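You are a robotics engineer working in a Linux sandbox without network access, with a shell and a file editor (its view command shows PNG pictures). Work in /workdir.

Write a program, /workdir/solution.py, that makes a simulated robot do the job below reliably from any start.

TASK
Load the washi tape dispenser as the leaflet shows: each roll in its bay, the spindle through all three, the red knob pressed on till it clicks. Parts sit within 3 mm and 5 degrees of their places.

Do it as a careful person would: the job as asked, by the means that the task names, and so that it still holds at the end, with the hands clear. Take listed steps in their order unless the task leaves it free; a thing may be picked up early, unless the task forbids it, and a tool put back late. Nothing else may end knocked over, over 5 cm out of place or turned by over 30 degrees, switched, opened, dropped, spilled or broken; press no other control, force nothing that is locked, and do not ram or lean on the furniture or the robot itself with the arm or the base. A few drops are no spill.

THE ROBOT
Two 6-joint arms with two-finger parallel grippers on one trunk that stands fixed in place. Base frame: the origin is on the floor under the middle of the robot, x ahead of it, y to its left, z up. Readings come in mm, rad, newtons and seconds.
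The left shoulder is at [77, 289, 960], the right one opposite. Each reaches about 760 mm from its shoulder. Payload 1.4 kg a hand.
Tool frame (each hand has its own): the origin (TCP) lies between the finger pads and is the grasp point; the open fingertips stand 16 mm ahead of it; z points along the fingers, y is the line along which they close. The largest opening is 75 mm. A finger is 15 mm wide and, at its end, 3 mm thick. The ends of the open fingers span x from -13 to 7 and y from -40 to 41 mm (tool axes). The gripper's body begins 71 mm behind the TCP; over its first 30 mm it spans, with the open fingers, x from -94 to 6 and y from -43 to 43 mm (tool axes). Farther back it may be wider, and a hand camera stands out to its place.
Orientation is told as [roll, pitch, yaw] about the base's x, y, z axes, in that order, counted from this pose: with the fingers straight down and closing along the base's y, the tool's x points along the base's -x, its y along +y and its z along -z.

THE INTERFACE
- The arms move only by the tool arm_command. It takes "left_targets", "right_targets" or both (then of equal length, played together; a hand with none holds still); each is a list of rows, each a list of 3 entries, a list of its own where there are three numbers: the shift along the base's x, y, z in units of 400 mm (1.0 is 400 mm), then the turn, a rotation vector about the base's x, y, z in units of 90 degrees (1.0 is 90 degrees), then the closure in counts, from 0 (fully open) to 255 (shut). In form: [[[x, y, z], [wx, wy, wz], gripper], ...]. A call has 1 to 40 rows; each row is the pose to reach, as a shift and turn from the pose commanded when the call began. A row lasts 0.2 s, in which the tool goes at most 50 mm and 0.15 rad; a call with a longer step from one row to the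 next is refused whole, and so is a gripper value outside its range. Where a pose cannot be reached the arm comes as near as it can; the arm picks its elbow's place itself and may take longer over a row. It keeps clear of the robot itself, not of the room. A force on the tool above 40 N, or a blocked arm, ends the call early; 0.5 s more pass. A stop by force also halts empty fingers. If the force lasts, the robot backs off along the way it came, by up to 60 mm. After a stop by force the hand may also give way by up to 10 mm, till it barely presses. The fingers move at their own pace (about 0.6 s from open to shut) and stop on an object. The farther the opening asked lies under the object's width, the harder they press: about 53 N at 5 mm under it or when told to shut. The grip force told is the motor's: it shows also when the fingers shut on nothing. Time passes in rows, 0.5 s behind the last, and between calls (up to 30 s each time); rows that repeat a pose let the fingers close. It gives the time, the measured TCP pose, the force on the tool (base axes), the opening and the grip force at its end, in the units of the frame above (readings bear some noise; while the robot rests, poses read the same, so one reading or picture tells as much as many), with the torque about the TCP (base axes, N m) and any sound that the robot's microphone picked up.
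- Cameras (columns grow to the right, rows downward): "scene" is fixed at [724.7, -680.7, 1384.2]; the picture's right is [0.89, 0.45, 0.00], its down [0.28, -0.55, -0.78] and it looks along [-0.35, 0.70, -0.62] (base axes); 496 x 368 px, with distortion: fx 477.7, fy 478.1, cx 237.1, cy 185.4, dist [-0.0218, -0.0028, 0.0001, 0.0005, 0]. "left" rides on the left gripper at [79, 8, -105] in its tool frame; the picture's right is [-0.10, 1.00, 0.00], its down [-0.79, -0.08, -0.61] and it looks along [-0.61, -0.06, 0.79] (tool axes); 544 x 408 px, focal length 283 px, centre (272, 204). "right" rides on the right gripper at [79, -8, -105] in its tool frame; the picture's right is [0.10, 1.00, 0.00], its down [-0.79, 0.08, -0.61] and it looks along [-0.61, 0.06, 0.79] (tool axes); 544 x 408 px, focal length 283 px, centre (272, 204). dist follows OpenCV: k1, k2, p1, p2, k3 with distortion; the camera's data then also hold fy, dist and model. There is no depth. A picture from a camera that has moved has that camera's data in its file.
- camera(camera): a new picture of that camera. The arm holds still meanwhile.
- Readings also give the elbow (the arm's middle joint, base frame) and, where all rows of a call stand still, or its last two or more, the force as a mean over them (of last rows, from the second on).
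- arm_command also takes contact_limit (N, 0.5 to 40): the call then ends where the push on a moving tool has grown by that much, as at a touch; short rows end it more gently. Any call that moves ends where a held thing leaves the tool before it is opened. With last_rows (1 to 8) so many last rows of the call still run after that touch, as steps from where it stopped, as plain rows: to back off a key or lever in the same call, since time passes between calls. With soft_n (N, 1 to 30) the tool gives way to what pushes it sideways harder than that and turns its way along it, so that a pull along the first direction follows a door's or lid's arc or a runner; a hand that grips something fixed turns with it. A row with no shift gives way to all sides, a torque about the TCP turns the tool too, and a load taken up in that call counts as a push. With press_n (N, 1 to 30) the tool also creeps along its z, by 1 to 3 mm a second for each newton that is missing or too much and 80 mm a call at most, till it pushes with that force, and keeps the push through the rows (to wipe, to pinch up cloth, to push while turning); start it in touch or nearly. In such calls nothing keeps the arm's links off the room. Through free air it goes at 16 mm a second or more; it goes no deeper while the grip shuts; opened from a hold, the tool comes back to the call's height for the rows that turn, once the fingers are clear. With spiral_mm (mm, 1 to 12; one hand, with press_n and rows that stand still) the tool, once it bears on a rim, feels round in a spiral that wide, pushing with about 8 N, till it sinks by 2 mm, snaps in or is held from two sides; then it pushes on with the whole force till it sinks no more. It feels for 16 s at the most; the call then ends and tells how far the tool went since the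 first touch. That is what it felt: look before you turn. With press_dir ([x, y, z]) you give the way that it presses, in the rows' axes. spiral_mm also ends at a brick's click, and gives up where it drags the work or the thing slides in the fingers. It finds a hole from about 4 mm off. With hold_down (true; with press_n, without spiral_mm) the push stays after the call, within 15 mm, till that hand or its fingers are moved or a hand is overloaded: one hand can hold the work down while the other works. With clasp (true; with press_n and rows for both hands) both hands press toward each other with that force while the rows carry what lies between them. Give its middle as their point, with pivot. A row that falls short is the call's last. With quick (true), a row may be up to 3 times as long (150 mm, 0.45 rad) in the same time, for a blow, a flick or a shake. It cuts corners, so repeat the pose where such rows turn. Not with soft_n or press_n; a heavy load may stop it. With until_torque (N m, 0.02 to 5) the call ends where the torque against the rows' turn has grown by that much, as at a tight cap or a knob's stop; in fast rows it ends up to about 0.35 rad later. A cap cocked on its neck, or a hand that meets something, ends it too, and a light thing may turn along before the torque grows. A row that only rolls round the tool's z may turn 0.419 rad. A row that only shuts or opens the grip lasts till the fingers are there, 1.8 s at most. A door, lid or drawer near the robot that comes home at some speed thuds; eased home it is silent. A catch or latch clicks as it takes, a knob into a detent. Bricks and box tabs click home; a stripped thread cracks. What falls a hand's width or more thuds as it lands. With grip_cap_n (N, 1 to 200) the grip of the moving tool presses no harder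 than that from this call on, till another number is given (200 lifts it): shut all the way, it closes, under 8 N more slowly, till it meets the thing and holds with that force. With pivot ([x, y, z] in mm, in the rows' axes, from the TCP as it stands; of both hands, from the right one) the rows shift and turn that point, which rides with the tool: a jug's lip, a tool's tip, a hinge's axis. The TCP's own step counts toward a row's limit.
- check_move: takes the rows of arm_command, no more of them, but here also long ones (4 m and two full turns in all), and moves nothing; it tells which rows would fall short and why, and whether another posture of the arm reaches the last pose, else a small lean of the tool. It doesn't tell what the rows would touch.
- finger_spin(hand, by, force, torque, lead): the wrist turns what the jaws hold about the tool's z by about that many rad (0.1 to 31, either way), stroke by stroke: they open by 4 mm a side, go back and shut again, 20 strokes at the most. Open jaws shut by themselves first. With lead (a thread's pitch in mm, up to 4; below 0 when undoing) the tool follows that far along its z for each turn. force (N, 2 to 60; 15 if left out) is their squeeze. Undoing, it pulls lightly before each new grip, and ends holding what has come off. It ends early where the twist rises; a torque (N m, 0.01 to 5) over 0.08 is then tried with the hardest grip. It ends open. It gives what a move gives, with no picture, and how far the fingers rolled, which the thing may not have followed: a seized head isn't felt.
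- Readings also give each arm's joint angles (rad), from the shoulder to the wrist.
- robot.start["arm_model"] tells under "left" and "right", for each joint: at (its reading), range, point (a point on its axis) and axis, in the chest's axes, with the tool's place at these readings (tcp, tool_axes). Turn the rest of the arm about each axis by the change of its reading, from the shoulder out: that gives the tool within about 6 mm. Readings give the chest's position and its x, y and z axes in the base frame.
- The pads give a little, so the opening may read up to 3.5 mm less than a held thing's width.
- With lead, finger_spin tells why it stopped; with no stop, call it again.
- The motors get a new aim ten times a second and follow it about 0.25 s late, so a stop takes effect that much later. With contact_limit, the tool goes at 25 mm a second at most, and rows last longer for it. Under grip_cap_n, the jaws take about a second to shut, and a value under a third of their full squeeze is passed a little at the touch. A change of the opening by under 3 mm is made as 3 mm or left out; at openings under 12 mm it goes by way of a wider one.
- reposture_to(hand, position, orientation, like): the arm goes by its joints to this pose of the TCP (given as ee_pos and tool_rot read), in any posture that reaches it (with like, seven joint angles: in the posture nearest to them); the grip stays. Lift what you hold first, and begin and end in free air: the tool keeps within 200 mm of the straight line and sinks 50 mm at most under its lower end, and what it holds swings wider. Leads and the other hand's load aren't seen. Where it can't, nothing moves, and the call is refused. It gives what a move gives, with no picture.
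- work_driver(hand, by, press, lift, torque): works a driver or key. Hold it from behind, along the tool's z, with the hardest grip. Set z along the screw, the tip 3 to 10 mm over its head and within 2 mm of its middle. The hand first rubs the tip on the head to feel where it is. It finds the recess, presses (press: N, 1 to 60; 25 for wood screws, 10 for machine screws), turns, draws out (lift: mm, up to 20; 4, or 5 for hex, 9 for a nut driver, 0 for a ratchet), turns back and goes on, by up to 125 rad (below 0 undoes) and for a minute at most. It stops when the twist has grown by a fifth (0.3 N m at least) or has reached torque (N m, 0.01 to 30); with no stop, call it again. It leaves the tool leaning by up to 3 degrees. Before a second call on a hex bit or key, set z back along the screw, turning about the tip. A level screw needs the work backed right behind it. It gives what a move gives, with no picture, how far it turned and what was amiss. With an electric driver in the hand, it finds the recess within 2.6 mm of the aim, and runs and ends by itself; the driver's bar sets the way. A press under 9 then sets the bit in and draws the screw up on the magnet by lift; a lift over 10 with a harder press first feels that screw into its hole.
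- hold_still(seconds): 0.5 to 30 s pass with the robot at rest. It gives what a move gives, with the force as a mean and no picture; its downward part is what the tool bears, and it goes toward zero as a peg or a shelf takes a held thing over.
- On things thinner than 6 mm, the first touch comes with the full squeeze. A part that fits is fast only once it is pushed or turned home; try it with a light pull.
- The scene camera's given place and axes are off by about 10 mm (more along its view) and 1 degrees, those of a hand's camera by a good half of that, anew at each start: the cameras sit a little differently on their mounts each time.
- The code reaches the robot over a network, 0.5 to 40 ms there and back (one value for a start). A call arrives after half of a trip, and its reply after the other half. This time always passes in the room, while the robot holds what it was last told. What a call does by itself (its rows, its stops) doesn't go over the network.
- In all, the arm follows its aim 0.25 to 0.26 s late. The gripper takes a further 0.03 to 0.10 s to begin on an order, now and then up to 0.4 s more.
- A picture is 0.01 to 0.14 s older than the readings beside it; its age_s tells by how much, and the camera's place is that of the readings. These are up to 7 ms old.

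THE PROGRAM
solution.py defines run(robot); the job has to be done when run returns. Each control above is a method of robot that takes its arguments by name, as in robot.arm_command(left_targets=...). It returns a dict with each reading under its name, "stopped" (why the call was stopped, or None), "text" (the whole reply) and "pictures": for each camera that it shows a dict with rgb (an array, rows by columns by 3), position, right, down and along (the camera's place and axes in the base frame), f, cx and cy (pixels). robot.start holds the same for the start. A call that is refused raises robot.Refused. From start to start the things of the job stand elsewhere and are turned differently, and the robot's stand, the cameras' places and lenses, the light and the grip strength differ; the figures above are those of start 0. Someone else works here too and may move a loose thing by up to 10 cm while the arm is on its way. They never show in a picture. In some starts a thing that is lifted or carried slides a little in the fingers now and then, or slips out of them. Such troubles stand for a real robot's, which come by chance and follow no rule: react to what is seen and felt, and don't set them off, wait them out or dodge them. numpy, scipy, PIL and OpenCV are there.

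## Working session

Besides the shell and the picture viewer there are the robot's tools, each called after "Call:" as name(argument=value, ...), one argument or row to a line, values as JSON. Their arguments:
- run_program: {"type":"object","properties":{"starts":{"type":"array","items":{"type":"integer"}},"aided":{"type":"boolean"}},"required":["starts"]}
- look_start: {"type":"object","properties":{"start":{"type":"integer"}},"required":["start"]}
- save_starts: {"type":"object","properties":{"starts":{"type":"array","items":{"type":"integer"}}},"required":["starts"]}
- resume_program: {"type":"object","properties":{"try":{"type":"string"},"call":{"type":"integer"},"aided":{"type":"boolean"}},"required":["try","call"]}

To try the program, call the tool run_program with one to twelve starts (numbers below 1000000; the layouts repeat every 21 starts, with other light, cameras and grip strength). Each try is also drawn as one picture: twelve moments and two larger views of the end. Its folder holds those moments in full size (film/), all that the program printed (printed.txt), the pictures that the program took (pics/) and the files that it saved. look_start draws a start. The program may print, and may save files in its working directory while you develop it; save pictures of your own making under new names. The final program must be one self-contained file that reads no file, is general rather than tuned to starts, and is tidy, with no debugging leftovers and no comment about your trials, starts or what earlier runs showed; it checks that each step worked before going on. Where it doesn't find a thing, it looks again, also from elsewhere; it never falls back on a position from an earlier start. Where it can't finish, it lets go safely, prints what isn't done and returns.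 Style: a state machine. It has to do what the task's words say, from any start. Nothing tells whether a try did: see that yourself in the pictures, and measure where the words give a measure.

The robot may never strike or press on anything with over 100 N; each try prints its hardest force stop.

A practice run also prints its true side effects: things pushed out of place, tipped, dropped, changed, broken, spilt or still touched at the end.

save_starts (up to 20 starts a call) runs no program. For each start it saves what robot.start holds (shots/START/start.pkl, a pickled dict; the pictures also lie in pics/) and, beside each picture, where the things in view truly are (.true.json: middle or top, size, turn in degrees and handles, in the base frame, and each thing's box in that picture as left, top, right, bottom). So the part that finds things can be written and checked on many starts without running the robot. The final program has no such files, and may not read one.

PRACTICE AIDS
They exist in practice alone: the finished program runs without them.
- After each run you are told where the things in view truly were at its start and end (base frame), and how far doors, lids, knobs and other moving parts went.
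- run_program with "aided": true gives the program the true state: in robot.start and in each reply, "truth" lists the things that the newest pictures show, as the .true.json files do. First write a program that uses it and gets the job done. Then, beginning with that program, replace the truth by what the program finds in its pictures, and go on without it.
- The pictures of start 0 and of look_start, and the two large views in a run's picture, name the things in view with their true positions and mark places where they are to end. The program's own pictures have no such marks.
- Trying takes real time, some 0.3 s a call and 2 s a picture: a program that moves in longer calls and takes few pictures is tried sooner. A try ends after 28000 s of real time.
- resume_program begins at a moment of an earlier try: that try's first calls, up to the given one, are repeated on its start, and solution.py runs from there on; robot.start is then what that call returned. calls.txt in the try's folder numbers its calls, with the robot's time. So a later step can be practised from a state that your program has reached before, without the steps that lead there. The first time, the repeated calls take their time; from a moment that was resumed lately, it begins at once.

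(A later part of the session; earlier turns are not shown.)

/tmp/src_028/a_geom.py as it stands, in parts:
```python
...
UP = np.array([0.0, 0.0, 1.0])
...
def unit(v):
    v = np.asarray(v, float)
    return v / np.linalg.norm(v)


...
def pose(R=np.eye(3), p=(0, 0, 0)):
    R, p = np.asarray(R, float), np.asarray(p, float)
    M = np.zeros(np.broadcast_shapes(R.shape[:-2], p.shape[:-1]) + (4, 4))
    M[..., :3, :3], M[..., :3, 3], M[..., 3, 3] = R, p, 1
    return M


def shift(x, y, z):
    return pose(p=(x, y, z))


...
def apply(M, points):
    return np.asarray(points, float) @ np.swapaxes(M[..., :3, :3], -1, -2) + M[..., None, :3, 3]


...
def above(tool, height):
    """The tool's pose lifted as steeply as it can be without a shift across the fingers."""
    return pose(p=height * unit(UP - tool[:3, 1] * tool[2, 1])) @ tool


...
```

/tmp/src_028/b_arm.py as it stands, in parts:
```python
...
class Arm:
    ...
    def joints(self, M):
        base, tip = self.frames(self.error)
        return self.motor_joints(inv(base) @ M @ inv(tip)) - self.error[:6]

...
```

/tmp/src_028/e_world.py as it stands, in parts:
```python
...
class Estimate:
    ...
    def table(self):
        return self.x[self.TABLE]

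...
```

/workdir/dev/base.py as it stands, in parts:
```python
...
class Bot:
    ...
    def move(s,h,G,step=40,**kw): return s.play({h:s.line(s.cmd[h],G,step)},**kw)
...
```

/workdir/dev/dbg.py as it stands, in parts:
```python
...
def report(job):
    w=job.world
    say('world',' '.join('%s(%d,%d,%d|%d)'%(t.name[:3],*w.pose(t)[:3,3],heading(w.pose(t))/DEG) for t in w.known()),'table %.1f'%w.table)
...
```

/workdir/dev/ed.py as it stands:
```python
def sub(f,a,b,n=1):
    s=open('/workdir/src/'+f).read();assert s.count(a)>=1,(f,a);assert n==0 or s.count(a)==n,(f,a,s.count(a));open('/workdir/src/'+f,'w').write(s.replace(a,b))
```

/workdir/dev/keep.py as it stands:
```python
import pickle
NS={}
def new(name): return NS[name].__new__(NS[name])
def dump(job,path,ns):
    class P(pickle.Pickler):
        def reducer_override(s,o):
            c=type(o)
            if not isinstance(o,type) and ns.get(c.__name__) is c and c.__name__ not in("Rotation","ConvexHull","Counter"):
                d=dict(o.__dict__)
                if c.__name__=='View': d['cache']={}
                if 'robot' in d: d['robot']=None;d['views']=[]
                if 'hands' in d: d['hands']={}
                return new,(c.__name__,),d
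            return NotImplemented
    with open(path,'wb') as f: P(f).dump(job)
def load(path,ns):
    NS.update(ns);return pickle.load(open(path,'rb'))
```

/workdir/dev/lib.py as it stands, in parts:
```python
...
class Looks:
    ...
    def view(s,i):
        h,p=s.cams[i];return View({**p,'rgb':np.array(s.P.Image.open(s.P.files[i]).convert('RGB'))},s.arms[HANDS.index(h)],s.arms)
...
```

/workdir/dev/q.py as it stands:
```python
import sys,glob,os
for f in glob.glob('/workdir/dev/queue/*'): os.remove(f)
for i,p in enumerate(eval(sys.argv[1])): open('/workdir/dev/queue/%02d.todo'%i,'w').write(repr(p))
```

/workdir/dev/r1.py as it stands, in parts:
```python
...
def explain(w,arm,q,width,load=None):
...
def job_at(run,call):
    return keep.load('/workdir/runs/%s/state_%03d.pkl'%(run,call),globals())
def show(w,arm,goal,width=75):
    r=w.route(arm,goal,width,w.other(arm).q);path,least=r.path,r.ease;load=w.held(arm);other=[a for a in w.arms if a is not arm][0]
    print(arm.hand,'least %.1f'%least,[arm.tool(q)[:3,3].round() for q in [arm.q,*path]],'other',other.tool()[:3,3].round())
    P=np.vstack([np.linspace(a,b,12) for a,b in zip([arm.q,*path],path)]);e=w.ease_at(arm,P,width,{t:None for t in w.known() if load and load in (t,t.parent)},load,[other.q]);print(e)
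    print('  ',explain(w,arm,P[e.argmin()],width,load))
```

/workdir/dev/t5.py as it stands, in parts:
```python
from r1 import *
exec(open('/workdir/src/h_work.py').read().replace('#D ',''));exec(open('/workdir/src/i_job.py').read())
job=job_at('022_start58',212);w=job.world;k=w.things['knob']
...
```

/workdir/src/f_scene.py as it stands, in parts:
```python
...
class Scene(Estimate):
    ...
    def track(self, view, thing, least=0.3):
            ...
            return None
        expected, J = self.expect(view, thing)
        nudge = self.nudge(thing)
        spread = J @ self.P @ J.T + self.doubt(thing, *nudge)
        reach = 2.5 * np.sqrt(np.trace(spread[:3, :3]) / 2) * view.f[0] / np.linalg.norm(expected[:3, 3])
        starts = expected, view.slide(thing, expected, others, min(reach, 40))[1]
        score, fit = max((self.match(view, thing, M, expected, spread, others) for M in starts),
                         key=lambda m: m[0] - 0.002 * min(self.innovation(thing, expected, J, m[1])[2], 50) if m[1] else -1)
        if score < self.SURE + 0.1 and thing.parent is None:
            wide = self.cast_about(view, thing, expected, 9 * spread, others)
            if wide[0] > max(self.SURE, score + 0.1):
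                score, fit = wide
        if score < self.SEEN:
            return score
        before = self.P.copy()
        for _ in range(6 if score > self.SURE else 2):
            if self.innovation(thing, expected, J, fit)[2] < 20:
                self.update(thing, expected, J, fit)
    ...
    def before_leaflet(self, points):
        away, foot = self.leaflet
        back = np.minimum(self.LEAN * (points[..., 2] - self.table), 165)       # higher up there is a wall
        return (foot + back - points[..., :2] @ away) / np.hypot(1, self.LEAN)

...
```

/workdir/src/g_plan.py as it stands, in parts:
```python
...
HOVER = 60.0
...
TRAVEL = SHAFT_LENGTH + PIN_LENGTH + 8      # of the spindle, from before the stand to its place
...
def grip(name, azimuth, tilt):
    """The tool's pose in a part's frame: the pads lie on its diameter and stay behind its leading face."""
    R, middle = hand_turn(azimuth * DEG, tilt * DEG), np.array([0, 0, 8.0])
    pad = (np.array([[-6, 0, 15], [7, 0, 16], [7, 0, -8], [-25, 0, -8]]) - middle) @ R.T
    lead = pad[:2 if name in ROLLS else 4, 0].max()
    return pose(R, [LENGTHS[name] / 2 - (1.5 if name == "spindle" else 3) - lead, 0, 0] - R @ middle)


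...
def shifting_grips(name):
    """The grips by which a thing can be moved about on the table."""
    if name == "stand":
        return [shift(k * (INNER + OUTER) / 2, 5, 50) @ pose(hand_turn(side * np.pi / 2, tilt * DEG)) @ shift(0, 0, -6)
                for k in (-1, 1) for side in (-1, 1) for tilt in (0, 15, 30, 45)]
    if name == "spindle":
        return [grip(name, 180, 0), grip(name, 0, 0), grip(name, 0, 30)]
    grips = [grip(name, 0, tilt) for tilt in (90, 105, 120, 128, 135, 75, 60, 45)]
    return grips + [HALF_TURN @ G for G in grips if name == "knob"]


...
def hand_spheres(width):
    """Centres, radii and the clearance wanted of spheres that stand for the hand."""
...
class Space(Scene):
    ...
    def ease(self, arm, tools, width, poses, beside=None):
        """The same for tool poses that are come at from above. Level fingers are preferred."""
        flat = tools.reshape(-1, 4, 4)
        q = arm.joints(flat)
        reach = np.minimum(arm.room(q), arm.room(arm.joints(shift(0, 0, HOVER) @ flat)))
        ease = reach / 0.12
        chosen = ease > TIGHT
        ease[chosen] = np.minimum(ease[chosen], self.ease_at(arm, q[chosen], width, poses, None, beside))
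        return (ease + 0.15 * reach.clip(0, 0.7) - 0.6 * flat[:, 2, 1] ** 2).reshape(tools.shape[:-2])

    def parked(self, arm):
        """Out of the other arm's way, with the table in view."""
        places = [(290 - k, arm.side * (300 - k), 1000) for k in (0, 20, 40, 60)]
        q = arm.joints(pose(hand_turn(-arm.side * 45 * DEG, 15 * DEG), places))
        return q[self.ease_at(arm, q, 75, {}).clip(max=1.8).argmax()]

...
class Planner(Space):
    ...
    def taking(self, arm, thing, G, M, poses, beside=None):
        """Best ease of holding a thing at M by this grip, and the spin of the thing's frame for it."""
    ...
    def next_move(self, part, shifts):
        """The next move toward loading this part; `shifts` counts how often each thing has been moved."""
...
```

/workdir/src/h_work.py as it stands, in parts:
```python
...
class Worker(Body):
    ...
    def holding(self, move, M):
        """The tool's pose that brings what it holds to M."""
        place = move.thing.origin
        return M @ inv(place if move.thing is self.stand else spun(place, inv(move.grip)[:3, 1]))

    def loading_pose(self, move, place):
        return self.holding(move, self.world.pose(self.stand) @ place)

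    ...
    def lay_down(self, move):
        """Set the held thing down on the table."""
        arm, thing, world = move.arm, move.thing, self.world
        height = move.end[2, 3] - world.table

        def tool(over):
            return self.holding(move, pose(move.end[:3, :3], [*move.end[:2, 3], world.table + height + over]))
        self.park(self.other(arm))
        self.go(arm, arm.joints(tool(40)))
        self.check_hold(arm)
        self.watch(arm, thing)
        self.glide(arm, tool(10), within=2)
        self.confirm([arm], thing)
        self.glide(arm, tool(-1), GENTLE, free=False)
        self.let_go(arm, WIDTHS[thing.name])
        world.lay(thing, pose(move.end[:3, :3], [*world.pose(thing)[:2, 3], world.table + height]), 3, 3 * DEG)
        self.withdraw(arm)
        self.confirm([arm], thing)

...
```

View /workdir/runs/030_start4/film.png

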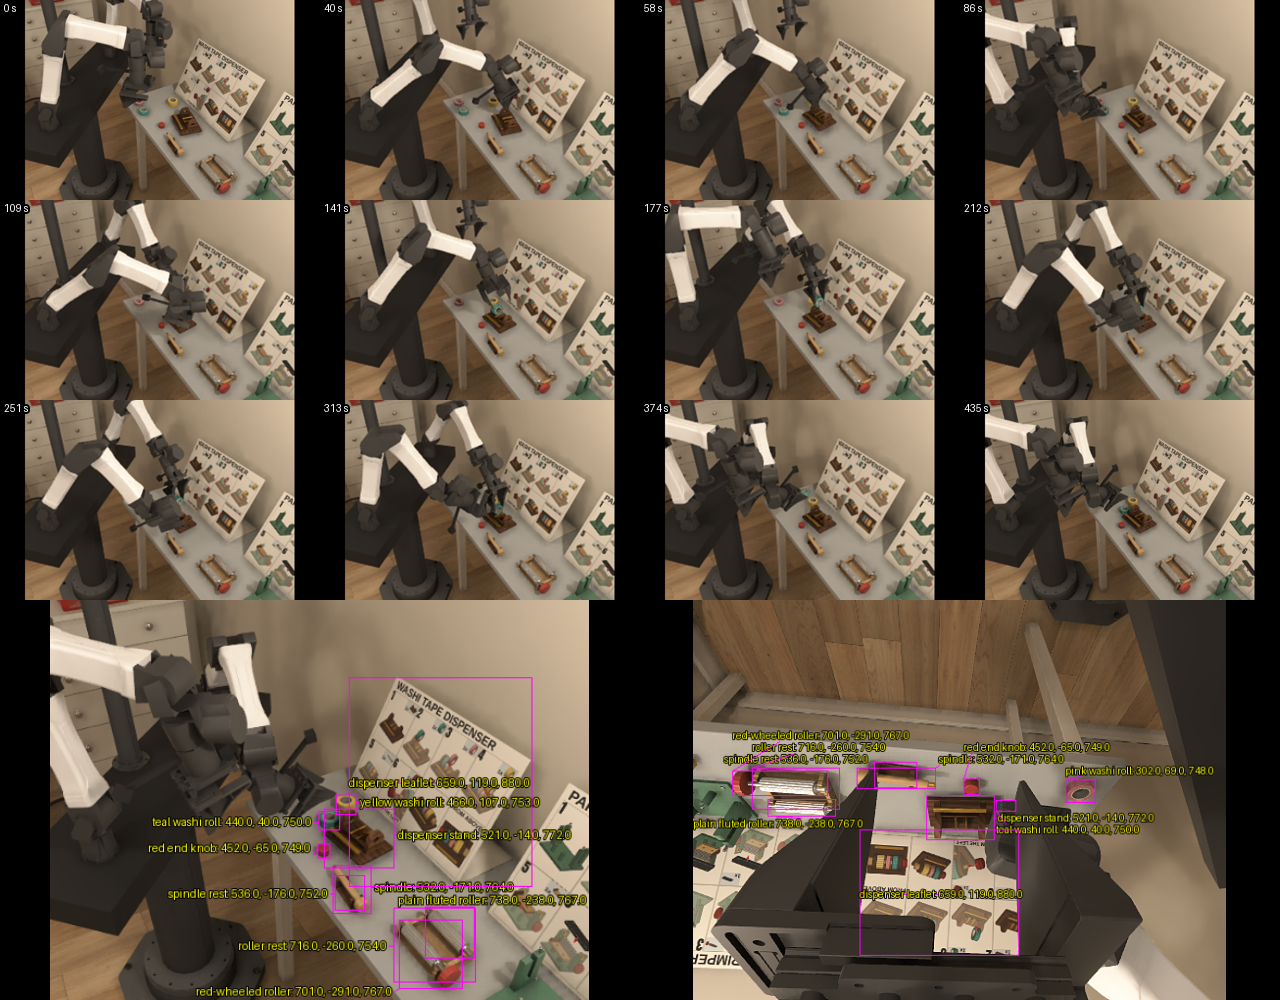

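```bash
cd /workdir/dev && export OMP_NUM_THREADS=1 OPENBLAS_NUM_THREADS=1 && cat > t.py <<'E'
from ed import sub
sub('f_scene.py','''        if score < self.SURE + 0.1 and thing.parent is None:
''','''        if score < {None: self.SURE + 0.1, view.arm: self.SEEN + 0.08}.get(thing.parent, -9):
''')
sub('h_work.py','''        """Set the held thing down on the table."""
        arm, thing, world = move.arm, move.thing, self.world
        height = move.end[2, 3] - world.table

        def tool(over):
            return self.holding(move, pose(move.end[:3, :3], [*move.end[:2, 3], world.table + height + over]))
''','''        """Set the held thing down on the table, or as near to that as the fingers allow."""
        arm, thing, world = move.arm, move.thing, self.world
        height, hand = move.end[2, 3] - world.table, hand_spheres(arm.width)

        def tool(over):
            M = self.holding(move, pose(move.end[:3, :3], [*move.end[:2, 3], height]))
            lowest = (apply(M, hand[:, :3])[:, 2] - hand[:, 3]).min()
            return shift(0, 0, world.table + over + max(0, 1 - lowest)) @ M
''')
sub('g_plan.py','for tilt in (90, 105, 120, 128, 135, 75, 60, 45)]','for tilt in (90, 105, 120, 128, 135, 75, 60, 45, 20, 0)]')
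E
python t.py; grep -n "STATE choose" ../runs/030_start9/log.txt | tail -1; cat > t.py <<'E'
import os;os.environ['D']='1'
from r1 import *
import glob
c=max(int(f[-7:-4]) for f in glob.glob('/workdir/runs/030_start9/state_*.pkl'))
job=job_at('030_start9',c);w=job.world;report(job);k=job.knob;print(w.pose(k),k.parent,w.before_leaflet(w.pose(k)[:3,3]))
for arm in w.arms:
  for G in shifting_grips('knob'):
    e,s=w.taking(arm,k,G,w.pose(k),{});q=arm.joints(w.pose(k)@s@G);print(arm.hand,'%.1f'%e,explain(w,arm,q,43)[:70])
m=w.next_move(k,job.shifts);print(m and (m.ease,m.end))
E
python t.py
```

```text
480:244 == STATE choose
  0 world sta(545,-23,738|-91) tea(554,3,781|-91) pin(554,-21,781|-91) yel(553,-48,781|-91) spi(552,-82,781|88) kno(612,68,752|-91) table 738.4
[[ -0.    1.    0.  612.1]
 [ -1.   -0.    0.   68.4]
 [  0.    0.    1.  752.4]
 [  0.    0.    0.    1. ]] None 27.277056865204028
left -2.2 room -2.2 | hand[  84.    0. -112.]-table -13.0 at [616. 190. 668.]| a
left -1.3 room -0.7 | hand[-89.  50. -67.]-leaf -9.9 at [682. 165. 702.]| arms h
left -3.0 room -2.9 | hand[-89. -50. -67.]-leaf -6.2 at [667. 181. 737.]| arms h
left -1.2 room -0.0 | hand[  84.    0. -112.]-table -11.0 at [492. 119. 682.]| a
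left -0.7 room -0.7 | hand[-89. -50. -67.]-leaf -5.5 at [667. 187. 751.]| arms h
left -1.1 room -0.1 | hand[-89. -50. -67.]-table -12.6 at [548. 122. 656.]| arms
left -1.7 room -1.1 | hand[-89. -50. -67.]-table -11.2 at [522.  94. 666.]| arms
left -1.6 room -1.1 | hand[-89. -50. -67.]-table -8.8 at [507.  64. 683.]| arms 
left -1.7 room -1.2 | hand[-89. -50. -67.]-table -8.4 at [520.  25. 685.]| arms 
left -2.1 room -1.2 | hand[  7. -46. -55.]-table -9.8 at [570.  96. 687.]| arms 
left -20.0 room -19.5 | motor-trunk 0.8 at [ 169.  209. 1082.]| arms f1-hand[  1.
left -21.7 room -21.6 | hand[-89. -50. -67.]-trunk -4.1 at [ 106.  330. 1007.]| a
left -15.8 room -15.4 | heel-trunk 2.3 at [231. 161. 942.]| arms motor-hand[-29. 
left -10.9 room -10.3 | heel-trunk 4.0 at [247. 141. 962.]| arms end-hand[-89.  5
left -5.3 room -4.7 | hand[-44. -29. -86.]-pink -2.6 at [563. -24. 799.]| arms f
left -15.3 room -14.8 | heel-trunk 1.9 at [230. 158. 937.]| arms end-hand[-59.  5
left -9.1 room -8.5 | elbow-trunk 5.2 at [273. 124. 924.]| arms end-hand[-89.  5
left -1.7 room -1.1 | hand[-52.  46. -47.]-table -6.3 at [537.  65. 706.]| arms 
left -1.3 room -0.8 | hand[-89.  50. -67.]-table -8.5 at [523. 117. 685.]| arms 
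left -1.7 room -1.1 | hand[  7.  46. -55.]-table -8.2 at [558.  44. 696.]| arms 
right -28.1 room -27.6 | hand[ -6. -24.  15.]-trunk -32.0 at [  66. -502.  949.]| 
right -30.1 room -30.1 | hand[ 7. 24. 16.]-trunk -58.9 at [  12. -516.  888.]| arm
right -25.4 room -25.1 | hand[ 7. 24. 16.]-trunk -20.7 at [  89. -470.  958.]| arm
right -22.0 room -21.6 | hand[  1.  50. -67.]-trunk -1.9 at [ 123. -331. 1020.]| a
right -18.5 room -18.1 | heel-trunk 1.3 at [ 219. -130.  930.]| arms motor-hand[  
right -23.5 room -23.0 | motor-trunk -3.5 at [ 111. -254. 1031.]| arms elbow-hand[
right -18.0 room -17.7 | heel-trunk 1.8 at [ 221. -131.  936.]| arms f1-hand[  1. 
right -11.1 room -10.7 | elbow-trunk 4.1 at [260. -85. 934.]| arms end-hand[-59. -
right -1.2 room -0.7 | hand[  7. -24.  16.]-table -6.0 at [614.  84. 726.]| arms 
right -0.9 room -0.6 | hand[  7. -24.  16.]-table -3.8 at [600.  95. 731.]| arms 
right -1.0 room -0.9 | hand[  84.    0. -112.]-table -12.3 at [580. -53. 674.]| a
right -1.2 room -1.1 | hand[-89. -50. -67.]-table -10.7 at [599. -30. 669.]| arms
right -0.8 room -0.8 | hand[-89.  50. -67.]-leaf -7.3 at [666. -47. 722.]| arms h
right -2.9 room -2.9 | hand[-89.  50. -67.]-leaf -5.0 at [655. -53. 741.]| arms f
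right -1.3 room -0.2 | hand[  84.    0. -112.]-table -11.3 at [486.  42. 680.]| a
right -1.4 room -1.4 | hand[  84.    0. -112.]-table -8.0 at [599. -71. 703.]| ar
right -1.1 room -0.1 | hand[-89.  50. -67.]-table -13.3 at [538.  47. 651.]| arms
right -1.2 room -0.4 | hand[-89.  50. -67.]-table -11.3 at [521.  78. 665.]| arms
right -3.1 room 1.8 | hand[ 7. 24. 16.]-table -3.4 at [596.  53. 732.]| arms f2-h
right -3.2 room -2.6 | hand[  7.  46. -55.]-table -7.6 at [558.  44. 699.]| arms 
None
```

```bash
cd /workdir/dev && export OMP_NUM_THREADS=1 OPENBLAS_NUM_THREADS=1; sed -n '/^147 == STATE choose/,/^152/p' ../runs/030_start8/log.txt | head -12;  cat > t.py <<'E'
import os;os.environ['D']='1'
from r1 import *
job=job_at('030_start8',147);w=job.world;m=job.move;report(job)
show(w,job.right,w.parked(job.right))
M=above(w.pose(m.thing)@m.spin@m.grip,HOVER);print(M.round(1));show(w,m.arm,m.arm.joints(M),63)
E
python t.py
```

```text
147 == STATE choose
147 CHECKPOINT choose
147 world sta(459,60,737|-60) tea(454,87,780|-60) pin(466,66,780|-61) yel(461,15,791|22) spi(535,-183,762|126) kno(392,28,747|-3) table 738.9
147 == STATE fetch yellow left 1.7 [420. -40.]
147 CHECKPOINT fetch
147 go left 2 -2.9
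150     loosen stand left [-5.4  0.8  3.5  0.2  0.2  0.7]
150     pic 64 l stand 0.56 
150     pic 64 l pink 0.52 
150     pic 64 l yellow 0.79 
150     pic 64 l spindle 0.67 
150     pic 64 r stand 0.70 
  0 world sta(459,60,737|-60) tea(454,87,780|-60) pin(466,66,780|-61) yel(461,15,791|22) spi(535,-183,762|126) kno(392,28,747|-3) table 738.9
right least 2.0 [array([ 289., -301., 1000.]), array([ 290., -300., 1000.])] other [ 289.  301. 1002.]
[2. 2. 2. 2. 2. 2. 2. 2. 2. 2. 2. 2.]
   room 2.6 | hand[  84.    0. -112.]-trunk 8.6 at [ 211. -378. 1087.]| arms hand[-89.  66. -67.]-hand[-89. -66. -67.] 25.8
[[ -0.8   0.    0.7 456.5]
 [  0.4   0.8   0.5 -25.8]
 [ -0.5   0.6  -0.6 841.7]
 [  0.    0.    0.    1. ]]
left least -2.9 [array([ 289.,  301., 1002.]), array([406.,  18., 881.]), array([452., -20., 851.])] other [ 289. -301. 1000.]
[ 2.   2.   2.   2.   2.   2.   2.   2.   2.   2.   2.   2.   2.   2.   2.   2.   2.   1.3  0.6 -0.1 -0.8 -1.5 -2.2 -2.9]
   room -2.9 | elbow-trunk 4.4 at [225.  81. 999.]| arms end-hand[-89.  60. -67.] 4.9
```

```bash
cd /workdir/dev && export OMP_NUM_THREADS=1 OPENBLAS_NUM_THREADS=1; cat > t.py <<'E'
from ed import sub
sub('a_geom.py','''    return pose(p=height * unit(UP - tool[:3, 1] * tool[2, 1])) @ tool''','''    return pose(p=height * unit(UP - tool[..., :3, 1] * tool[..., 2:3, 1])) @ tool''')
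sub('a_geom.py','''    return v / np.linalg.norm(v)''','''    return v / (np.linalg.norm(v, axis=-1, keepdims=True) + 1e-12)''')
sub('g_plan.py','arm.joints(shift(0, 0, HOVER) @ flat)','arm.joints(above(flat, HOVER))')
E
python t.py; cd ..; python dev/q.py "[[('seat_roll','teal',5),('seat_roll','pink',5),('seat_roll','yellow',5),('thread_spindle','spindle',7)],[('seat_roll','teal',4),('offer_knob','knob',3)],[('seat_roll','teal',2),('seat_roll','pink',3),('seat_roll','yellow',4),('offer_knob','knob',5)],[('seat_roll','teal',1),('seat_roll','pink',7),('seat_roll','yellow',7),('thread_spindle','spindle',10)],[('seat_roll','teal',1),('seat_roll','pink',1),('seat_roll','yellow',1)],[('seat_roll','pink',1),('set_down','stand',1),('set_down','knob',1)],[('seat_roll','teal',3),('thread_spindle','spindle',4)],[('seat_roll','teal',6),('seat_roll','yellow',6)]]"; ./build.sh dev/k.py dev/inj.py
```

```text
2395 solution.py
```

Call:
run_program(
  starts=[4,10,11,12,16,18,5,6],
  aided=true,
)

```text
start 4: the program ran to its end; ended at 616 s after 368 calls; force stops 0; side effects: none; picture: runs/031_start4/film.png
truly, at the start (base frame, mm): dispenser stand middle [557.0, -25.0, 772.0], turned -58.0 degrees; teal washi roll middle [346.0, 5.0, 750.0], turned 155.0 degrees; pink washi roll middle [302.0, 69.0, 748.0], turned 50.0 degrees; yellow washi roll middle [466.0, 107.0, 753.0], turned -58.0 degrees; spindle middle [532.0, -171.0, 764.0], turned -49.0 degrees; red end knob middle [452.0, -65.0, 749.0], turned -117.0 degrees; spindle rest middle [536.0, -176.0, 752.0], turned -49.0 degrees; dispenser leaflet middle [659.0, 119.0, 880.0], turned -45.0 degrees; red-wheeled roller middle [701.0, -291.0, 767.0], turned 105.0 degrees; roller rest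 middle [716.0, -260.0, 754.0], turned -45.0 degrees; plain fluted roller middle [738.0, -238.0, 767.0], turned 87.0 degrees
truly, at the end (base frame, mm): dispenser stand middle [520.0, -18.0, 772.0], turned -40.0 degrees; teal washi roll middle [505.0, 7.0, 783.0], turned -130.0 degrees; pink washi roll middle [524.0, -9.0, 783.0], turned -130.0 degrees; yellow washi roll middle [544.0, -26.0, 783.0], turned -130.0 degrees; spindle middle [528.0, -13.0, 783.0], turned -130.0 degrees; red end knob middle [480.0, 28.0, 783.0], turned 50.0 degrees; spindle rest middle [536.0, -176.0, 752.0], turned -49.0 degrees; dispenser leaflet middle [659.0, 119.0, 880.0], turned -45.0 degrees
fetch: the stand isn't where it was
seat_roll: injected drop
seat_roll: stopped in row 7 (left hand): the held thing left the tool; the commanded pose is now the measured one
seat_roll: injected drop
thread_spindle: injected drop

start 10: the program ran to its end; ended at 808 s after 485 calls; force stops 0; side effects: none; picture: runs/031_start10/film.png
truly, at the start (base frame, mm): dispenser stand middle [580.0, -94.0, 772.0], turned -3.0 degrees; teal washi roll middle [541.0, 181.0, 750.0], turned 115.0 degrees; pink washi roll middle [450.0, 139.0, 748.0], turned 71.0 degrees; yellow washi roll middle [602.0, 85.0, 753.0], turned 165.0 degrees; spindle middle [459.0, 24.0, 764.0], turned -110.0 degrees; red end knob middle [534.0, 248.0, 749.0], turned 24.0 degrees; red-wheeled roller middle [490.0, -301.0, 767.0], turned 60.0 degrees; spindle rest middle [457.0, 18.0, 752.0], turned -110.0 degrees; roller rest middle [522.0, -290.0, 754.0], turned -90.0 degrees; plain fluted roller middle [554.0, -290.0, 767.0], turned 42.0 degrees; bearing block middle [467.0, -460.0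, 752.0], turned -90.0 degrees
truly, at the end (base frame, mm): dispenser stand middle [604.0, -25.0, 772.0], turned -91.0 degrees; teal washi roll middle [613.0, 2.0, 783.0], turned -1.0 degrees; pink washi roll middle [613.0, -23.0, 783.0], turned 179.0 degrees; yellow washi roll middle [612.0, -50.0, 783.0], turned 179.0 degrees; spindle middle [613.0, -28.0, 783.0], turned 179.0 degrees; red end knob middle [613.0, 36.0, 783.0], turned -1.0 degrees; red-wheeled roller middle [490.0, -301.0, 767.0], turned 60.0 degrees; bearing block middle [467.0, -460.0, 752.0], turned -90.0 degrees; roller rest middle [522.0, -290.0, 754.0], turned -90.0 degrees; plain fluted roller middle [554.0, -290.0, 767.0], turned 42.0 degrees; bearing block middle [467.0, -520.0, 752.0], turned -90.0 degrees; spindle rest middle [457.0, 18.0, 752.0], turned -109.0 degrees
set_down: injected drop
seat_roll: something is in the way
seat_roll: injected drop

start 11: the program ran to its end; ended at 690 s after 385 calls; force stops 0; side effects: none; picture: runs/031_start11/film.png
truly, at the start (base frame, mm): dispenser stand middle [579.0, -40.0, 772.0], turned -34.0 degrees; teal washi roll middle [360.0, 65.0, 750.0], turned 101.0 degrees; pink washi roll middle [454.0, 144.0, 748.0], turned 141.0 degrees; yellow washi roll middle [485.0, 73.0, 753.0], turned 117.0 degrees; spindle middle [477.0, -96.0, 764.0], turned -32.0 degrees; red end knob middle [326.0, 126.0, 749.0], turned -33.0 degrees; spindle rest middle [482.0, -99.0, 752.0], turned -32.0 degrees; dispenser leaflet middle [637.0, 147.0, 880.0], turned -45.0 degrees
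truly, at the end (base frame, mm): dispenser stand middle [518.0, -18.0, 772.0], turned -40.0 degrees; teal washi roll middle [503.0, 6.0, 783.0], turned 50.0 degrees; pink washi roll middle [522.0, -10.0, 783.0], turned -130.0 degrees; yellow washi roll middle [542.0, -27.0, 783.0], turned 50.0 degrees; spindle middle [526.0, -13.0, 783.0], turned -130.0 degrees; red end knob middle [477.0, 27.0, 783.0], turned 50.0 degrees; spindle rest middle [482.0, -99.0, 752.0], turned -31.0 degrees; dispenser leaflet middle [637.0, 147.0, 880.0], turned -45.0 degrees
fetch: the teal isn't where it was
seat_roll: injected drop
seat_roll: injected drop
seat_roll: injected drop

start 12: the program ran to its end; ended at 508 s after 261 calls; force stops 0; side effects: none; picture: runs/031_start12/film.png
truly, at the start (base frame, mm): dispenser stand middle [551.0, -64.0, 772.0], turned -41.0 degrees; teal washi roll middle [432.0, 33.0, 750.0], turned -152.0 degrees; pink washi roll middle [348.0, 3.0, 748.0], turned -148.0 degrees; yellow washi roll middle [417.0, -94.0, 753.0], turned -63.0 degrees; spindle middle [519.0, -220.0, 764.0], turned -59.0 degrees; red end knob middle [695.0, -166.0, 749.0], turned -80.0 degrees; spindle rest middle [522.0, -225.0, 752.0], turned -59.0 degrees; dispenser leaflet middle [652.0, 58.0, 880.0], turned -45.0 degrees
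truly, at the end (base frame, mm): dispenser stand middle [538.0, -55.0, 772.0], turned -49.0 degrees; teal washi roll middle [527.0, -28.0, 783.0], turned -139.0 degrees; pink washi roll middle [543.0, -47.0, 783.0], turned -139.0 degrees; yellow washi roll middle [560.0, -67.0, 783.0], turned 41.0 degrees; spindle middle [630.0, -140.0, 757.0], turned 29.0 degrees; red end knob middle [696.0, -166.0, 749.0], turned -80.0 degrees; spindle rest middle [523.0, -225.0, 752.0], turned -59.0 degrees
fetch: the teal isn't where it was expected
seat_roll: injected drop
thread_spindle: injected drop
Not done: the spindle isn't in its place.
Not done: the knob isn't in its place.

start 16: the program ran to its end; ended at 507 s after 270 calls; force stops 0; side effects: none; picture: runs/031_start16/film.png
truly, at the start (base frame, mm): dispenser stand middle [508.0, 17.0, 772.0], turned -53.0 degrees; teal washi roll middle [445.0, 131.0, 750.0], turned -125.0 degrees; pink washi roll middle [386.0, 177.0, 748.0], turned -131.0 degrees; yellow washi roll middle [280.0, 9.0, 753.0], turned 57.0 degrees; spindle middle [574.0, -175.0, 764.0], turned -47.0 degrees; red end knob middle [629.0, -130.0, 749.0], turned 56.0 degrees; dispenser leaflet middle [625.0, 139.0, 880.0], turned -47.0 degrees
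truly, at the end (base frame, mm): dispenser stand middle [503.0, -1.0, 772.0], turned -40.0 degrees; teal washi roll middle [488.0, 23.0, 783.0], turned 50.0 degrees; pink washi roll middle [506.0, 8.0, 783.0], turned -135.0 degrees; yellow washi roll middle [527.0, -10.0, 783.0], turned 50.0 degrees; spindle middle [605.0, -66.0, 757.0], turned 53.0 degrees; red end knob middle [629.0, -130.0, 749.0], turned 56.0 degrees; spindle rest middle [578.0, -180.0, 752.0], turned -46.0 degrees; dispenser leaflet middle [625.0, 139.0, 880.0], turned -47.0 degrees
seat_roll: injected drop
seat_roll: stopped in row 7 (left hand): the held thing left the tool; the commanded pose is now the measured one
seat_roll: injected drop
seat_roll: injected drop
thread_spindle: injected drop
Not done: the spindle isn't in its place.
Not done: the knob isn't in its place.

start 18: the program ran to its end; ended at 591 s after 339 calls; force stops 0; side effects: none; picture: runs/031_start18/film.png
truly, at the start (base frame, mm): dispenser stand middle [554.0, -10.0, 772.0], turned -44.0 degrees; teal washi roll middle [384.0, 41.0, 750.0], turned -157.0 degrees; pink washi roll middle [403.0, 155.0, 748.0], turned -46.0 degrees; yellow washi roll middle [431.0, -56.0, 753.0], turned 168.0 degrees; spindle middle [535.0, -142.0, 764.0], turned -66.0 degrees; red end knob middle [356.0, 112.0, 749.0], turned -22.0 degrees; spindle rest middle [538.0, -148.0, 752.0], turned -66.0 degrees; dispenser leaflet middle [652.0, 129.0, 880.0], turned -45.0 degrees
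truly, at the end (base frame, mm): dispenser stand middle [479.0, 61.0, 772.0], turned -40.0 degrees; teal washi roll middle [464.0, 84.0, 783.0], turned 50.0 degrees; pink washi roll middle [482.0, 69.0, 783.0], turned 50.0 degrees; yellow washi roll middle [503.0, 52.0, 783.0], turned -130.0 degrees; spindle middle [486.0, 66.0, 783.0], turned -130.0 degrees; red end knob middle [438.0, 107.0, 783.0], turned 50.0 degrees; spindle rest middle [537.0, -148.0, 752.0], turned -65.0 degrees; dispenser leaflet middle [652.0, 129.0, 880.0], turned -45.0 degrees
seat_roll: injected drop
seat_roll: injected drop
seat_roll: injected drop

start 5: the program ran to its end; ended at 977 s after 516 calls; force stops 0; side effects: none; picture: runs/031_start5/film.png
truly, at the start (base frame, mm): dispenser stand middle [561.0, -11.0, 772.0], turned 140.0 degrees; teal washi roll middle [423.0, 81.0, 750.0], turned -91.0 degrees; pink washi roll middle [303.0, 52.0, 748.0], turned 150.0 degrees; yellow washi roll middle [378.0, 16.0, 753.0], turned 126.0 degrees; spindle middle [540.0, -171.0, 764.0], turned -59.0 degrees; red end knob middle [461.0, -99.0, 749.0], turned 152.0 degrees; spindle rest middle [543.0, -176.0, 752.0], turned -59.0 degrees; dispenser leaflet middle [652.0, 129.0, 880.0], turned -45.0 degrees
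truly, at the end (base frame, mm): dispenser stand middle [461.0, 12.0, 772.0], turned -35.0 degrees; teal washi roll middle [445.0, 35.0, 783.0], turned 55.0 degrees; pink washi roll middle [464.0, 21.0, 783.0], turned 55.0 degrees; yellow washi roll middle [487.0, 6.0, 783.0], turned 55.0 degrees; spindle middle [557.0, -96.0, 751.0], turned 163.0 degrees; red end knob middle [456.0, -100.0, 749.0], turned 154.0 degrees; spindle rest middle [542.0, -176.0, 752.0], turned -60.0 degrees; dispenser leaflet middle [652.0, 129.0, 880.0], turned -45.0 degrees
fetch: the stand isn't where it was expected
seat_roll: injected drop
seat_roll: injected drop
thread_spindle: the spindle doesn't go in
thread_spindle: the spindle doesn't go in
thread_spindle: the spindle doesn't go in
seat_roll: something is in the way
seat_roll: something is in the way
seat_roll: something is in the way
set_down: the spindle isn't where it was
fetch: the spindle isn't where it was expected
fetch: the spindle isn't where it was expected
fetch: the spindle isn't where it was expected
fetch: the spindle isn't where it was expected
Not done: the spindle isn't in its place.
Not done: the knob isn't in its place.

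start 6: the program ran to its end; ended at 579 s after 334 calls; force stops 0; side effects: none; picture: runs/031_start6/film.png
truly, at the start (base frame, mm): dispenser stand middle [571.0, -173.0, 772.0], turned -19.0 degrees; teal washi roll middle [490.0, -43.0, 750.0], turned -15.0 degrees; pink washi roll middle [408.0, 6.0, 748.0], turned -126.0 degrees; yellow washi roll middle [388.0, -149.0, 753.0], turned 53.0 degrees; spindle middle [528.0, -306.0, 764.0], turned -40.0 degrees; red end knob middle [314.0, -76.0, 749.0], turned -144.0 degrees; spindle rest middle [533.0, -310.0, 752.0], turned -40.0 degrees; dispenser leaflet middle [652.0, -12.0, 880.0], turned -45.0 degrees
truly, at the end (base frame, mm): dispenser stand middle [479.0, -102.0, 772.0], turned -30.0 degrees; teal washi roll middle [459.0, -81.0, 783.0], turned 60.0 degrees; pink washi roll middle [482.0, -94.0, 783.0], turned 59.0 degrees; yellow washi roll middle [504.0, -107.0, 783.0], turned -120.0 degrees; spindle middle [590.0, -154.0, 757.0], turned -111.0 degrees; red end knob middle [314.0, -76.0, 749.0], turned -144.0 degrees; spindle rest middle [532.0, -310.0, 752.0], turned -41.0 degrees; dispenser leaflet middle [652.0, -12.0, 880.0], turned -45.0 degrees; plain fluted roller middle [738.0, -379.0, 767.0], turned 87.0 degrees; roller rest middle [716.0, -402.0, 754.0], turned -45.0 degrees; red-wheeled roller middle [700.0, -432.0, 767.0], turned 105.0 degrees; crimper leaflet middle [1020.0, -380.0, 880.0], turned -45.0 degrees
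seat_roll: injected drop
thread_spindle: something is in the way
thread_spindle: something is in the way
recover: a pose is out of reach
recover: a pose is out of reach
recover: a pose is out of reach
recover: a pose is out of reach
recover: a pose is out of reach
recover: a pose is out of reach
recover: a pose is out of reach
recover: a pose is out of reach
recover: a pose is out of reach
recover: a pose is out of reach
recover: a pose is out of reach
recover: a pose is out of reach
recover: a pose is out of reach
Not done: the spindle isn't in its place.
Not done: the knob isn't in its place.
```

```bash
cd /workdir; dev/sum.sh 031 | cut -c1-520 | grep -v "^[0-9]* [a-z]* [a-z]* [0-9.]* load[~.]* rel[^!]*$"
```

```text
--- 031_start10
9 stand right 1.4 [600. -20.]~ INJECT set_down stand [0. 0. 0.] !!29 injected drop!! {stand 0.65}
36 stand left 1.7 [600. -20.]
62 yellow left 1.7 [480. -80.]~
88 teal left 2.1 load~ !!111 something is in the way!!... rel[-0.4 0.3 3.1]
137 pink right 1.3 load go156:0.4~~ INJECT seat_roll pink [4.4 10.9 104.2] !!162 injected drop!! go166:0.2~~ {pink 0.61}~~~~ {pink 0.63}
174 pink right 0.9 [460. 140.]~
262 yellow right 1.7 [540. -160.]~
363 spindle right 1.4 load (386r spi0.34). (390r spi0.30). (396r spi0.26). (402r spi0.25).~ (405r spi0.26) i102/0:0.6 i85/1.0:-0.3 i55/0:2.7 i55/1.0:-1.6 i20/0:0. i0/1.0:0.7
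425 knob left 1.8 load. (450r spi0.33)... eng2.5:-1.8 p20 <469 'heard: snap']>
 tea[-0.5 0.1 -0.2] 0.2 pin[-0. 0. -0.1] 0.4 yel[0.1 -0.1 -0.2] 0.7 spi[0.5 -0.3 0.3] 0.3 kno[1. 0.1 -0.] 0.2 | end cpu 141 pics 191
--- 031_start11
9 yellow left 1.7 [380. -40.]~
30 stand right 1.7 [520. -20.] (34l tea-0.25) {teal 0.69} !!34 the teal isn't where it was!!
40 stand right 1.7 [520. -20.]
65 teal left 1.9 load~ INJECT seat_roll teal [-26.4 11.1 106.5] !!82 injected drop!! {teal 0.69}
88 pink left 1.5 load~ INJECT seat_roll pink [-4.9 8.5 108.3] !!105 injected drop!!~~~ {pink 0.57}~~ {pink 0.58}
118 pink left 1.7 [460. 120.] go134:0.4~
187 yellow left 0.7 load~~ INJECT seat_roll yellow [17.7 9.6 106.3] !!206 injected drop!! {yellow 0.55}
213 yellow left 1.3 [460. 100.] (217r yel0.33)
274 spindle right 1.5 load~~.. i102/0:-0.6 i85/1.0:-7.7 i55/0:0.1 i20/0:-0.6 i0/1.0:0.9
325 knob left 2.3 load... eng2.5:-0.5 p20 <369 'heard: snap']>
 tea[-0.4 -0.1 -0.3] 0.2 pin[0.9 0.1 -0.] 0.8 yel[-1. 0.1 -0.1] 0.6 spi[0.5 -0.4 1.] 0.3 kno[0.9 0. -0.] 0.2 | end cpu 142 pics 159
--- 031_start12
9 teal left 1.0 load (13l tea-0.26) (13r tea-0.27) !!13 the teal isn't where it was expected!! {teal 0.72}
20 stand right 1.7 [540. -60.]
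45 teal left 1.0 load INJECT seat_roll teal [-23.1 8.3 96.6] !!64 injected drop!!~~~~~~~~~~~ {teal 0.73}~~~~~~~~~~~~~~~~~~~~~ {teal 0.74}
77 teal right 0.6 [400. 100.] go90:0.6~
185 yellow left 1.3 load go186:0.7..~. rel[-0.3 -0.5 0.3]
226 spindle right 1.8 load. INJECT thread_spindle spindle [180.8 8.3 42.6] !!252 injected drop!!~~~~~~~~ {spindle 0.59} == STATE give_up | end cpu 146 pics 111
--- 031_start16
9 stand left 1.7 [500. 0.]~~~~
34 teal left 2.3 load. INJECT seat_roll teal [-27.2 8.2 71.] !!59 injected drop!! {teal 0.66}
66 pink left 1.3 load <84 'stopped in row 7 (left hand): the held thin> !!85 stopped in row 7 (left hand): the held thing left th!!~~~~~~~~~~~~ {pink 0.60}
92 pink left 1.3 load.. INJECT seat_roll pink [-1.7 8. 74.9] !!122 injected drop!!~~~ {pink 0.66}
130 yellow left 1.3 load.. INJECT seat_roll yellow [22. 8. 72.4] !!157 injected drop!!~~ {yellow 0.58}~~~~~~~~~~~~~~~~ {yellow 0.63}
171 yellow left 1.7 [460. -80.]~
234 spindle right 1.8 load.. INJECT thread_spindle spindle [176.5 9.6 45.] !!261 injected drop!!~~~~~~~~~~~~~ {spindle 0.56} == STATE give_up | end cpu 146 pics 112
--- 031_start18
9 teal left 1.0 load~ INJECT seat_roll teal [-23.2 8.8 97.8] !!30 injected drop!!~~~~~~ {teal 0.62}~~~~~~~~ {teal 0.64}
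43 teal right 0.8 [400. 20.]~~
65 stand right 1.7 [480. 60.]~
130 pink left 1.3 load~. INJECT seat_roll pink [-0.9 8.8 97.7] !!153 injected drop!!~~~~ {pink 0.63}
161 yellow left 1.5 load~.. INJECT seat_roll yellow [22. 8.7 74.2] !!187 injected drop!!~~~~ {yellow 0.63}
196 spindle right 1.8 load...... i102/0:1. i85/1.0:-4.5 i55/0:0.8 i20/0:2.7 i20/1.0:-4.3 i0/1.0:1.1
269 knob left 1.6 load~..... eng2.5:-0.1 p20 <323 'heard: snap']>
 tea[1.3 0.2 -0.5] 1.0 pin[-1. 0.1 -0.2] 1.8 yel[-0.4 0.1 -0.2] 1.2 spi[0.6 -0. 0.5] 0.4 kno[1.3 0.2 0.1] 0.1 | end cpu 120 pics 135
--- 031_start4
9 stand right 1.7 [520. -20.] (13r sta0.08)~~~~~ !!13 the stand isn't where it was!!~~~~~~~~
19 stand right 1.7 [520. -20.]~
51 teal left 2.2 load INJECT seat_roll teal [-26.1 5.4 103.4] !!73 injected drop!! {teal 0.74}
117 yellow left 1.6 load <129 'stopped in row 7 (left hand): the held thin> !!130 stopped in row 7 (left hand): the held thing left th!! {yellow 0.73}
137 yellow left 1.7 [460. 80.]~
158 yellow left 1.3 load~.. INJECT seat_roll yellow [23.7 9.8 59.1] !!189 injected drop!!~~~~~~ (198l yel0.00) (198r yel0.29)~~~~~~ (204l yel0.00)~ (204r yel0.28).~~~~~~... rel[0.1 0.2 0.4]
223 spindle right 1.6 load.. i102/0:-0.3 i85/1.0:-7.6 i55/0:0.7 i20/0:1. INJECT thread_spindle spindle [79.5 8.5 44.4] !!263 injected drop!!~... i102/0:-0.7 i85/1.0:-7.7 i55/0:0.9 i20/0:1.6 i0/1.0:2.1
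306 knob left 2.3 load... eng2.5:-0.2 p20 <352 'heard: snap']>
 tea[-0.8 -0.1 -0.] 0.5 pin[-0.1 0.2 -0.2] 1.3 yel[-0.5 0.2 -0.3] 0.0 spi[1.2 -0.3 0.8] 0.5 kno[1.4 -0. -0.1] 0.2 | end cpu 111 pics 155
--- 031_start5
9 stand right 1.7 [520. -20.] (13r sta-0.01) (13l sta-0.07) !!13 the stand isn't where it was expected!! {stand 0.68}
19 stand left 1.2 [480. 0.] {spindle 0.56}~~~
44 stand right 1.7 [500. -20.] go44:-0.1
67 teal left 0.8 load. INJECT seat_roll teal [-26.7 8.3 72.9] !!91 injected drop!! {teal 0.67}
131 yellow left 1.3 load {spindle 0.56}~. INJECT seat_roll yellow [21.1 7.6 72.7] <155 'stopped in row 1 (left hand): the held thin> !!155 injected drop!!~ {yellow 0.39}
164 spindle right 1.8 load (168l yel0.33)~~... i102/0:0.2 i85/1.0:-7.5 i55/0:17.9 i55/1.0:17.1~ i55/2.0:17.3 !!213 the spindle doesn't go in!!~... i102/0:-0.3 i85/1.0:-7.6 i55/0:15.3~ i55/1.0:15.9~~ i55/2.0:14. !!254 the spindle doesn't go in!! {pink 0.72}.. i102/0:0.5 i85/1.0:-7.6 i55/0:18.3~ i55/1.0:19.1~ i55/2.0:17. !!291 the spindle doesn't go in!!~~ {yellow 0.56}
313 yellow left 1.7 [380. 80.]~ (317l yel0.09) (317r spi0.32) (321l yel0.28)~~~~ (336r spi0.31) {spindle 0.46}
345 yellow left 1.2 load {spindle 0.51}. !!375 something is in the way!!~. !!390 something is in the way!!. !!405 something is in the way!!~ (414r spi0.34) {spindle 0.61} !!414 the spindle isn't where it was!!~
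432 yellow left 1.3 load (456l spi0.16) (456r spi0.03)~ {spindle 0.31}... rel[1. -0.2 3.2]
480 spindle right 1.5 [343.4 16.6] (484r spi0.23) (484l spi0.01) !!484 the spindle isn't where it was expected!!~~~~~~~~~~~~~~~ {spindle 0.42}
490 spindle right 1.5 [343.4 16.6] (494r spi0.21) (494l spi-0.00) !!494 the spindle isn't where it was expected!!~~~~~~~~~~~~~ {spindle 0.40}
500 spindle right 1.5 [343.4 16.6] (504r spi0.19) (504l spi-0.00) !!504 the spindle isn't where it was expected!!~~~~~~~~~~~~ {spindle 0.43}
510 spindle right 1.5 [343.4 16.6] (514r spi0.24) (514l spi0.02) !!514 the spindle isn't where it was expected!! == STATE give_up | end cpu 301 pics 226
--- 031_start6
9 stand right 1.7 [540. -160.]~
38 teal left 0.6 load~ (54l spi0.34) {spindle 0.49}. INJECT seat_roll teal [-21.7 9. 98.2] !!61 injected drop!!~~~~~~~~~~~~~~ {teal 0.62}~~~~~~~~~~~~~~~~ {teal 0.62}
74 teal right 0.9 [440. -200.] go91:0.5~
101 stand right 1.7 [480. -100.]
218 yellow left 1.7 [380. -60.]
289 spindle right 1.7 load go302:-0.1 !!309 something is in the way!! go314:-1.6.~. !!331 something is in the way!! !!331 a pose is out of reach!! !!331 a pose is out of reach!! !!331 a pose is out of reach!! !!331 a pose is out of reach!! !!331 a pose is out of reach!! !!331 a pose is out of reach!! !!331 a pose is out of reach!! !!331 a pose is out of reach!! !!331 a pose is out of reach!! !!331 a pose is out of reach!! !!331 a pose is out of reach!! !!331 a pose is out of reach!! !!331 a pose is out of reach!! =
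```

```bash
cd /workdir/dev && export OMP_NUM_THREADS=1 OPENBLAS_NUM_THREADS=1; sed -n '/^289 == STATE choose/,/^332/p' ../runs/031_start6/log.txt | grep -v "judge\|pic .* 0.[5-9]\|CHECK" | cut -c1-170 | head -48; grep goal ../runs/031_start6/log.txt;  cat > t.py <<'E'
import os;os.environ['D']='1'
from r1 import *
job=job_at('031_start6',302);w=job.world;m=job.move;report(job)
print(m.grip.round(2),m.end.round(2))
for back,up in((TRAVEL,45),(TRAVEL,0),(60,0),(0,0)):
  M=job.loading_pose(m,shift(0,0,up)@m.end@shift(-back,0,0));q=m.arm.joints(M);print(M[:3,3],np.round(q,2).tolist(),explain(w,m.arm,q,28,job.spindle))
print(m.arm.limits)
E
python t.py
```

```text
289 == STATE choose
289 world sta(480,-99,738|-30) tea(461,-77,781|-30) pin(484,-90,781|-30) yel(506,-103,781|-29) spi(574,-340,762|140) kno(315,-73,747|117) table 738.7
289 == STATE fetch spindle right 1.7 load
289 go left 2 2.0
290 go right 1 1.9
293     pic 118 l yellow 0.48 LOW
294   glide right 0 miss 3.0 [ 2.1 -1.8  0.8]
295   glide right 1 miss 2.1 [-0.9 -1.  -1.6]
296   glide right 2 miss 1.2 [-0.   0.5  1.1]
298   glide right 0 miss 1.3 [ 0.  -0.2  1.3]
300 clasp spindle 26.6 [ 0.5  0.8 -0.6 -0.  -0.3 -0.1]
301   glide right 0 miss 4.4 [1.5 0.5 4.1]
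302 == STATE thread_spindle
302 go right 2 -0.1
303 go left 2 2.0
307   glide right 0 miss 2.5 [ 1.  -0.7  2.2]
308   glide right 1 miss 2.8 [-0.2 -0.1 -2.7]
309   glide right 2 miss 9.7 [4.3 0.5 8.7]
309 TROUBLE something is in the way
309 == STATE recover
310   glide right 0 miss 2.2 [ 0.  -0.3  2.1]
310 == STATE search
312 go left 1 2.0
314 == STATE choose
314 world sta(480,-99,738|-30) tea(461,-77,781|-30) pin(484,-90,781|-30) yel(506,-103,781|-30) spi(636,-182,845|149) kno(315,-73,747|116) table 738.7
314 == STATE go_on
314 == STATE thread_spindle
314 go right 1 -1.6
315 go left 1 1.9
319   glide right 0 miss 3.0 [ 1.7 -0.5  2.4]
320   glide right 1 miss 1.5 [-0.6 -1.3  0.2]
322 bring spindle [180.5   9.   43. ] off [ 0.4  1.2 -0. ] 0.2 in hand [ 2.6 -0.8 -1.5  0.1 -5.3  0.4]
323   glide right 0 miss 8.4 [3.3 0.7 7.6]
324   glide right 1 miss 2.4 [-1.2 -0.5 -1.9]
325   glide right 2 miss 7.4 [3.1 1.2 6.6]
326   glide right 3 miss 4.8 [-1.4  0.8 -4.6]
328     loosen spindle right [-0.2 -0.3  1.2  0.5  2.  -0.2]
328 bring spindle [175.5   9.   43. ] off [ 1.8 -0.4  6. ] 1.7 in hand [ 2.5 -0.5 -2.8  0.1 -6.8  0.5]
329   glide right 0 miss 5.9 [-2.9  0.8 -5.1]
330   glide right 1 miss 4.3 [ 2.8 -0.1  3.3]
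331   glide right 2 miss 9.8 [-4.4 -0.8 -8.6]
331 TROUBLE something is in the way
331 == STATE recover
331 TROUBLE a pose is out of reach
331 == STATE recover
331 TROUBLE a pose is out of reach
331 == STATE recover
331 TROUBLE a pose is out of reach
  9 goal [ 540. -160.] -60 [] now -6.5 then -0.4
 38 goal [ 540. -160.] -60 [] now -0.6 then -0.5
101 goal [ 480. -100.] -30 [] now -1.5 then -0.5
124 goal [ 480. -100.] -30 [] now -0.5 then -0.5
  0 world sta(480,-99,738|-30) tea(461,-77,781|-30) pin(484,-90,781|-30) yel(506,-103,781|-29) spi(571,-340,804|138) kno(315,-73,747|116) table 738.7
[[ 1.  -0.  -0.2 -2. ]
 [-0.  -1.   0.  -0. ]
 [-0.2  0.  -1.   7.8]
 [ 0.   0.   0.   1. ]] [[-1.  -0.  -0.  58.5]
 [ 0.  -0.9 -0.5  9. ]
 [ 0.  -0.5  0.9 43. ]
 [ 0.   0.   0.   1. ]]
[ 644.  -187.   832.9] [0.06, 1.25, 0.54, 0.91, 1.24, 0.6] room -0.1 | load-yellow 3.2 at [ 534. -124.  824.]| arms heel-hand[-89. -43. -67.] 28.0
[ 643.9 -187.   787.9] [0.06, 1.27, 0.67, 0.76, 1.24, 0.6] room 1.0 | load-stand 1.3 at [ 534. -124.  779.]| arms heel-hand[-89. -43. -67.] 28.0
[ 590.3 -155.8  788.1] [0.13, 0.98, 1.25, 0.45, 1.27, 0.66] room 5.8 | load-yellow -2.3 at [ 510. -100.  785.]| arms elbow-hand[-89. -43. -67.] 26.7
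[ 538.5 -125.7  788.2] [0.21, 0.81, 1.58, 0.26, 1.31, 0.74] room 8.4 | load-yellow -2.3 at [ 503. -111.  781.]| arms hand[  84.    0. -112.]-hand[-89. -43. -67.] 24.5
[[-2.6  3. ]
 [-1.5  2.1]
 [ 0.   3.1]
 [-1.5  1.5]
 [ 0.   3.1]
 [-2.1  2.1]]
```

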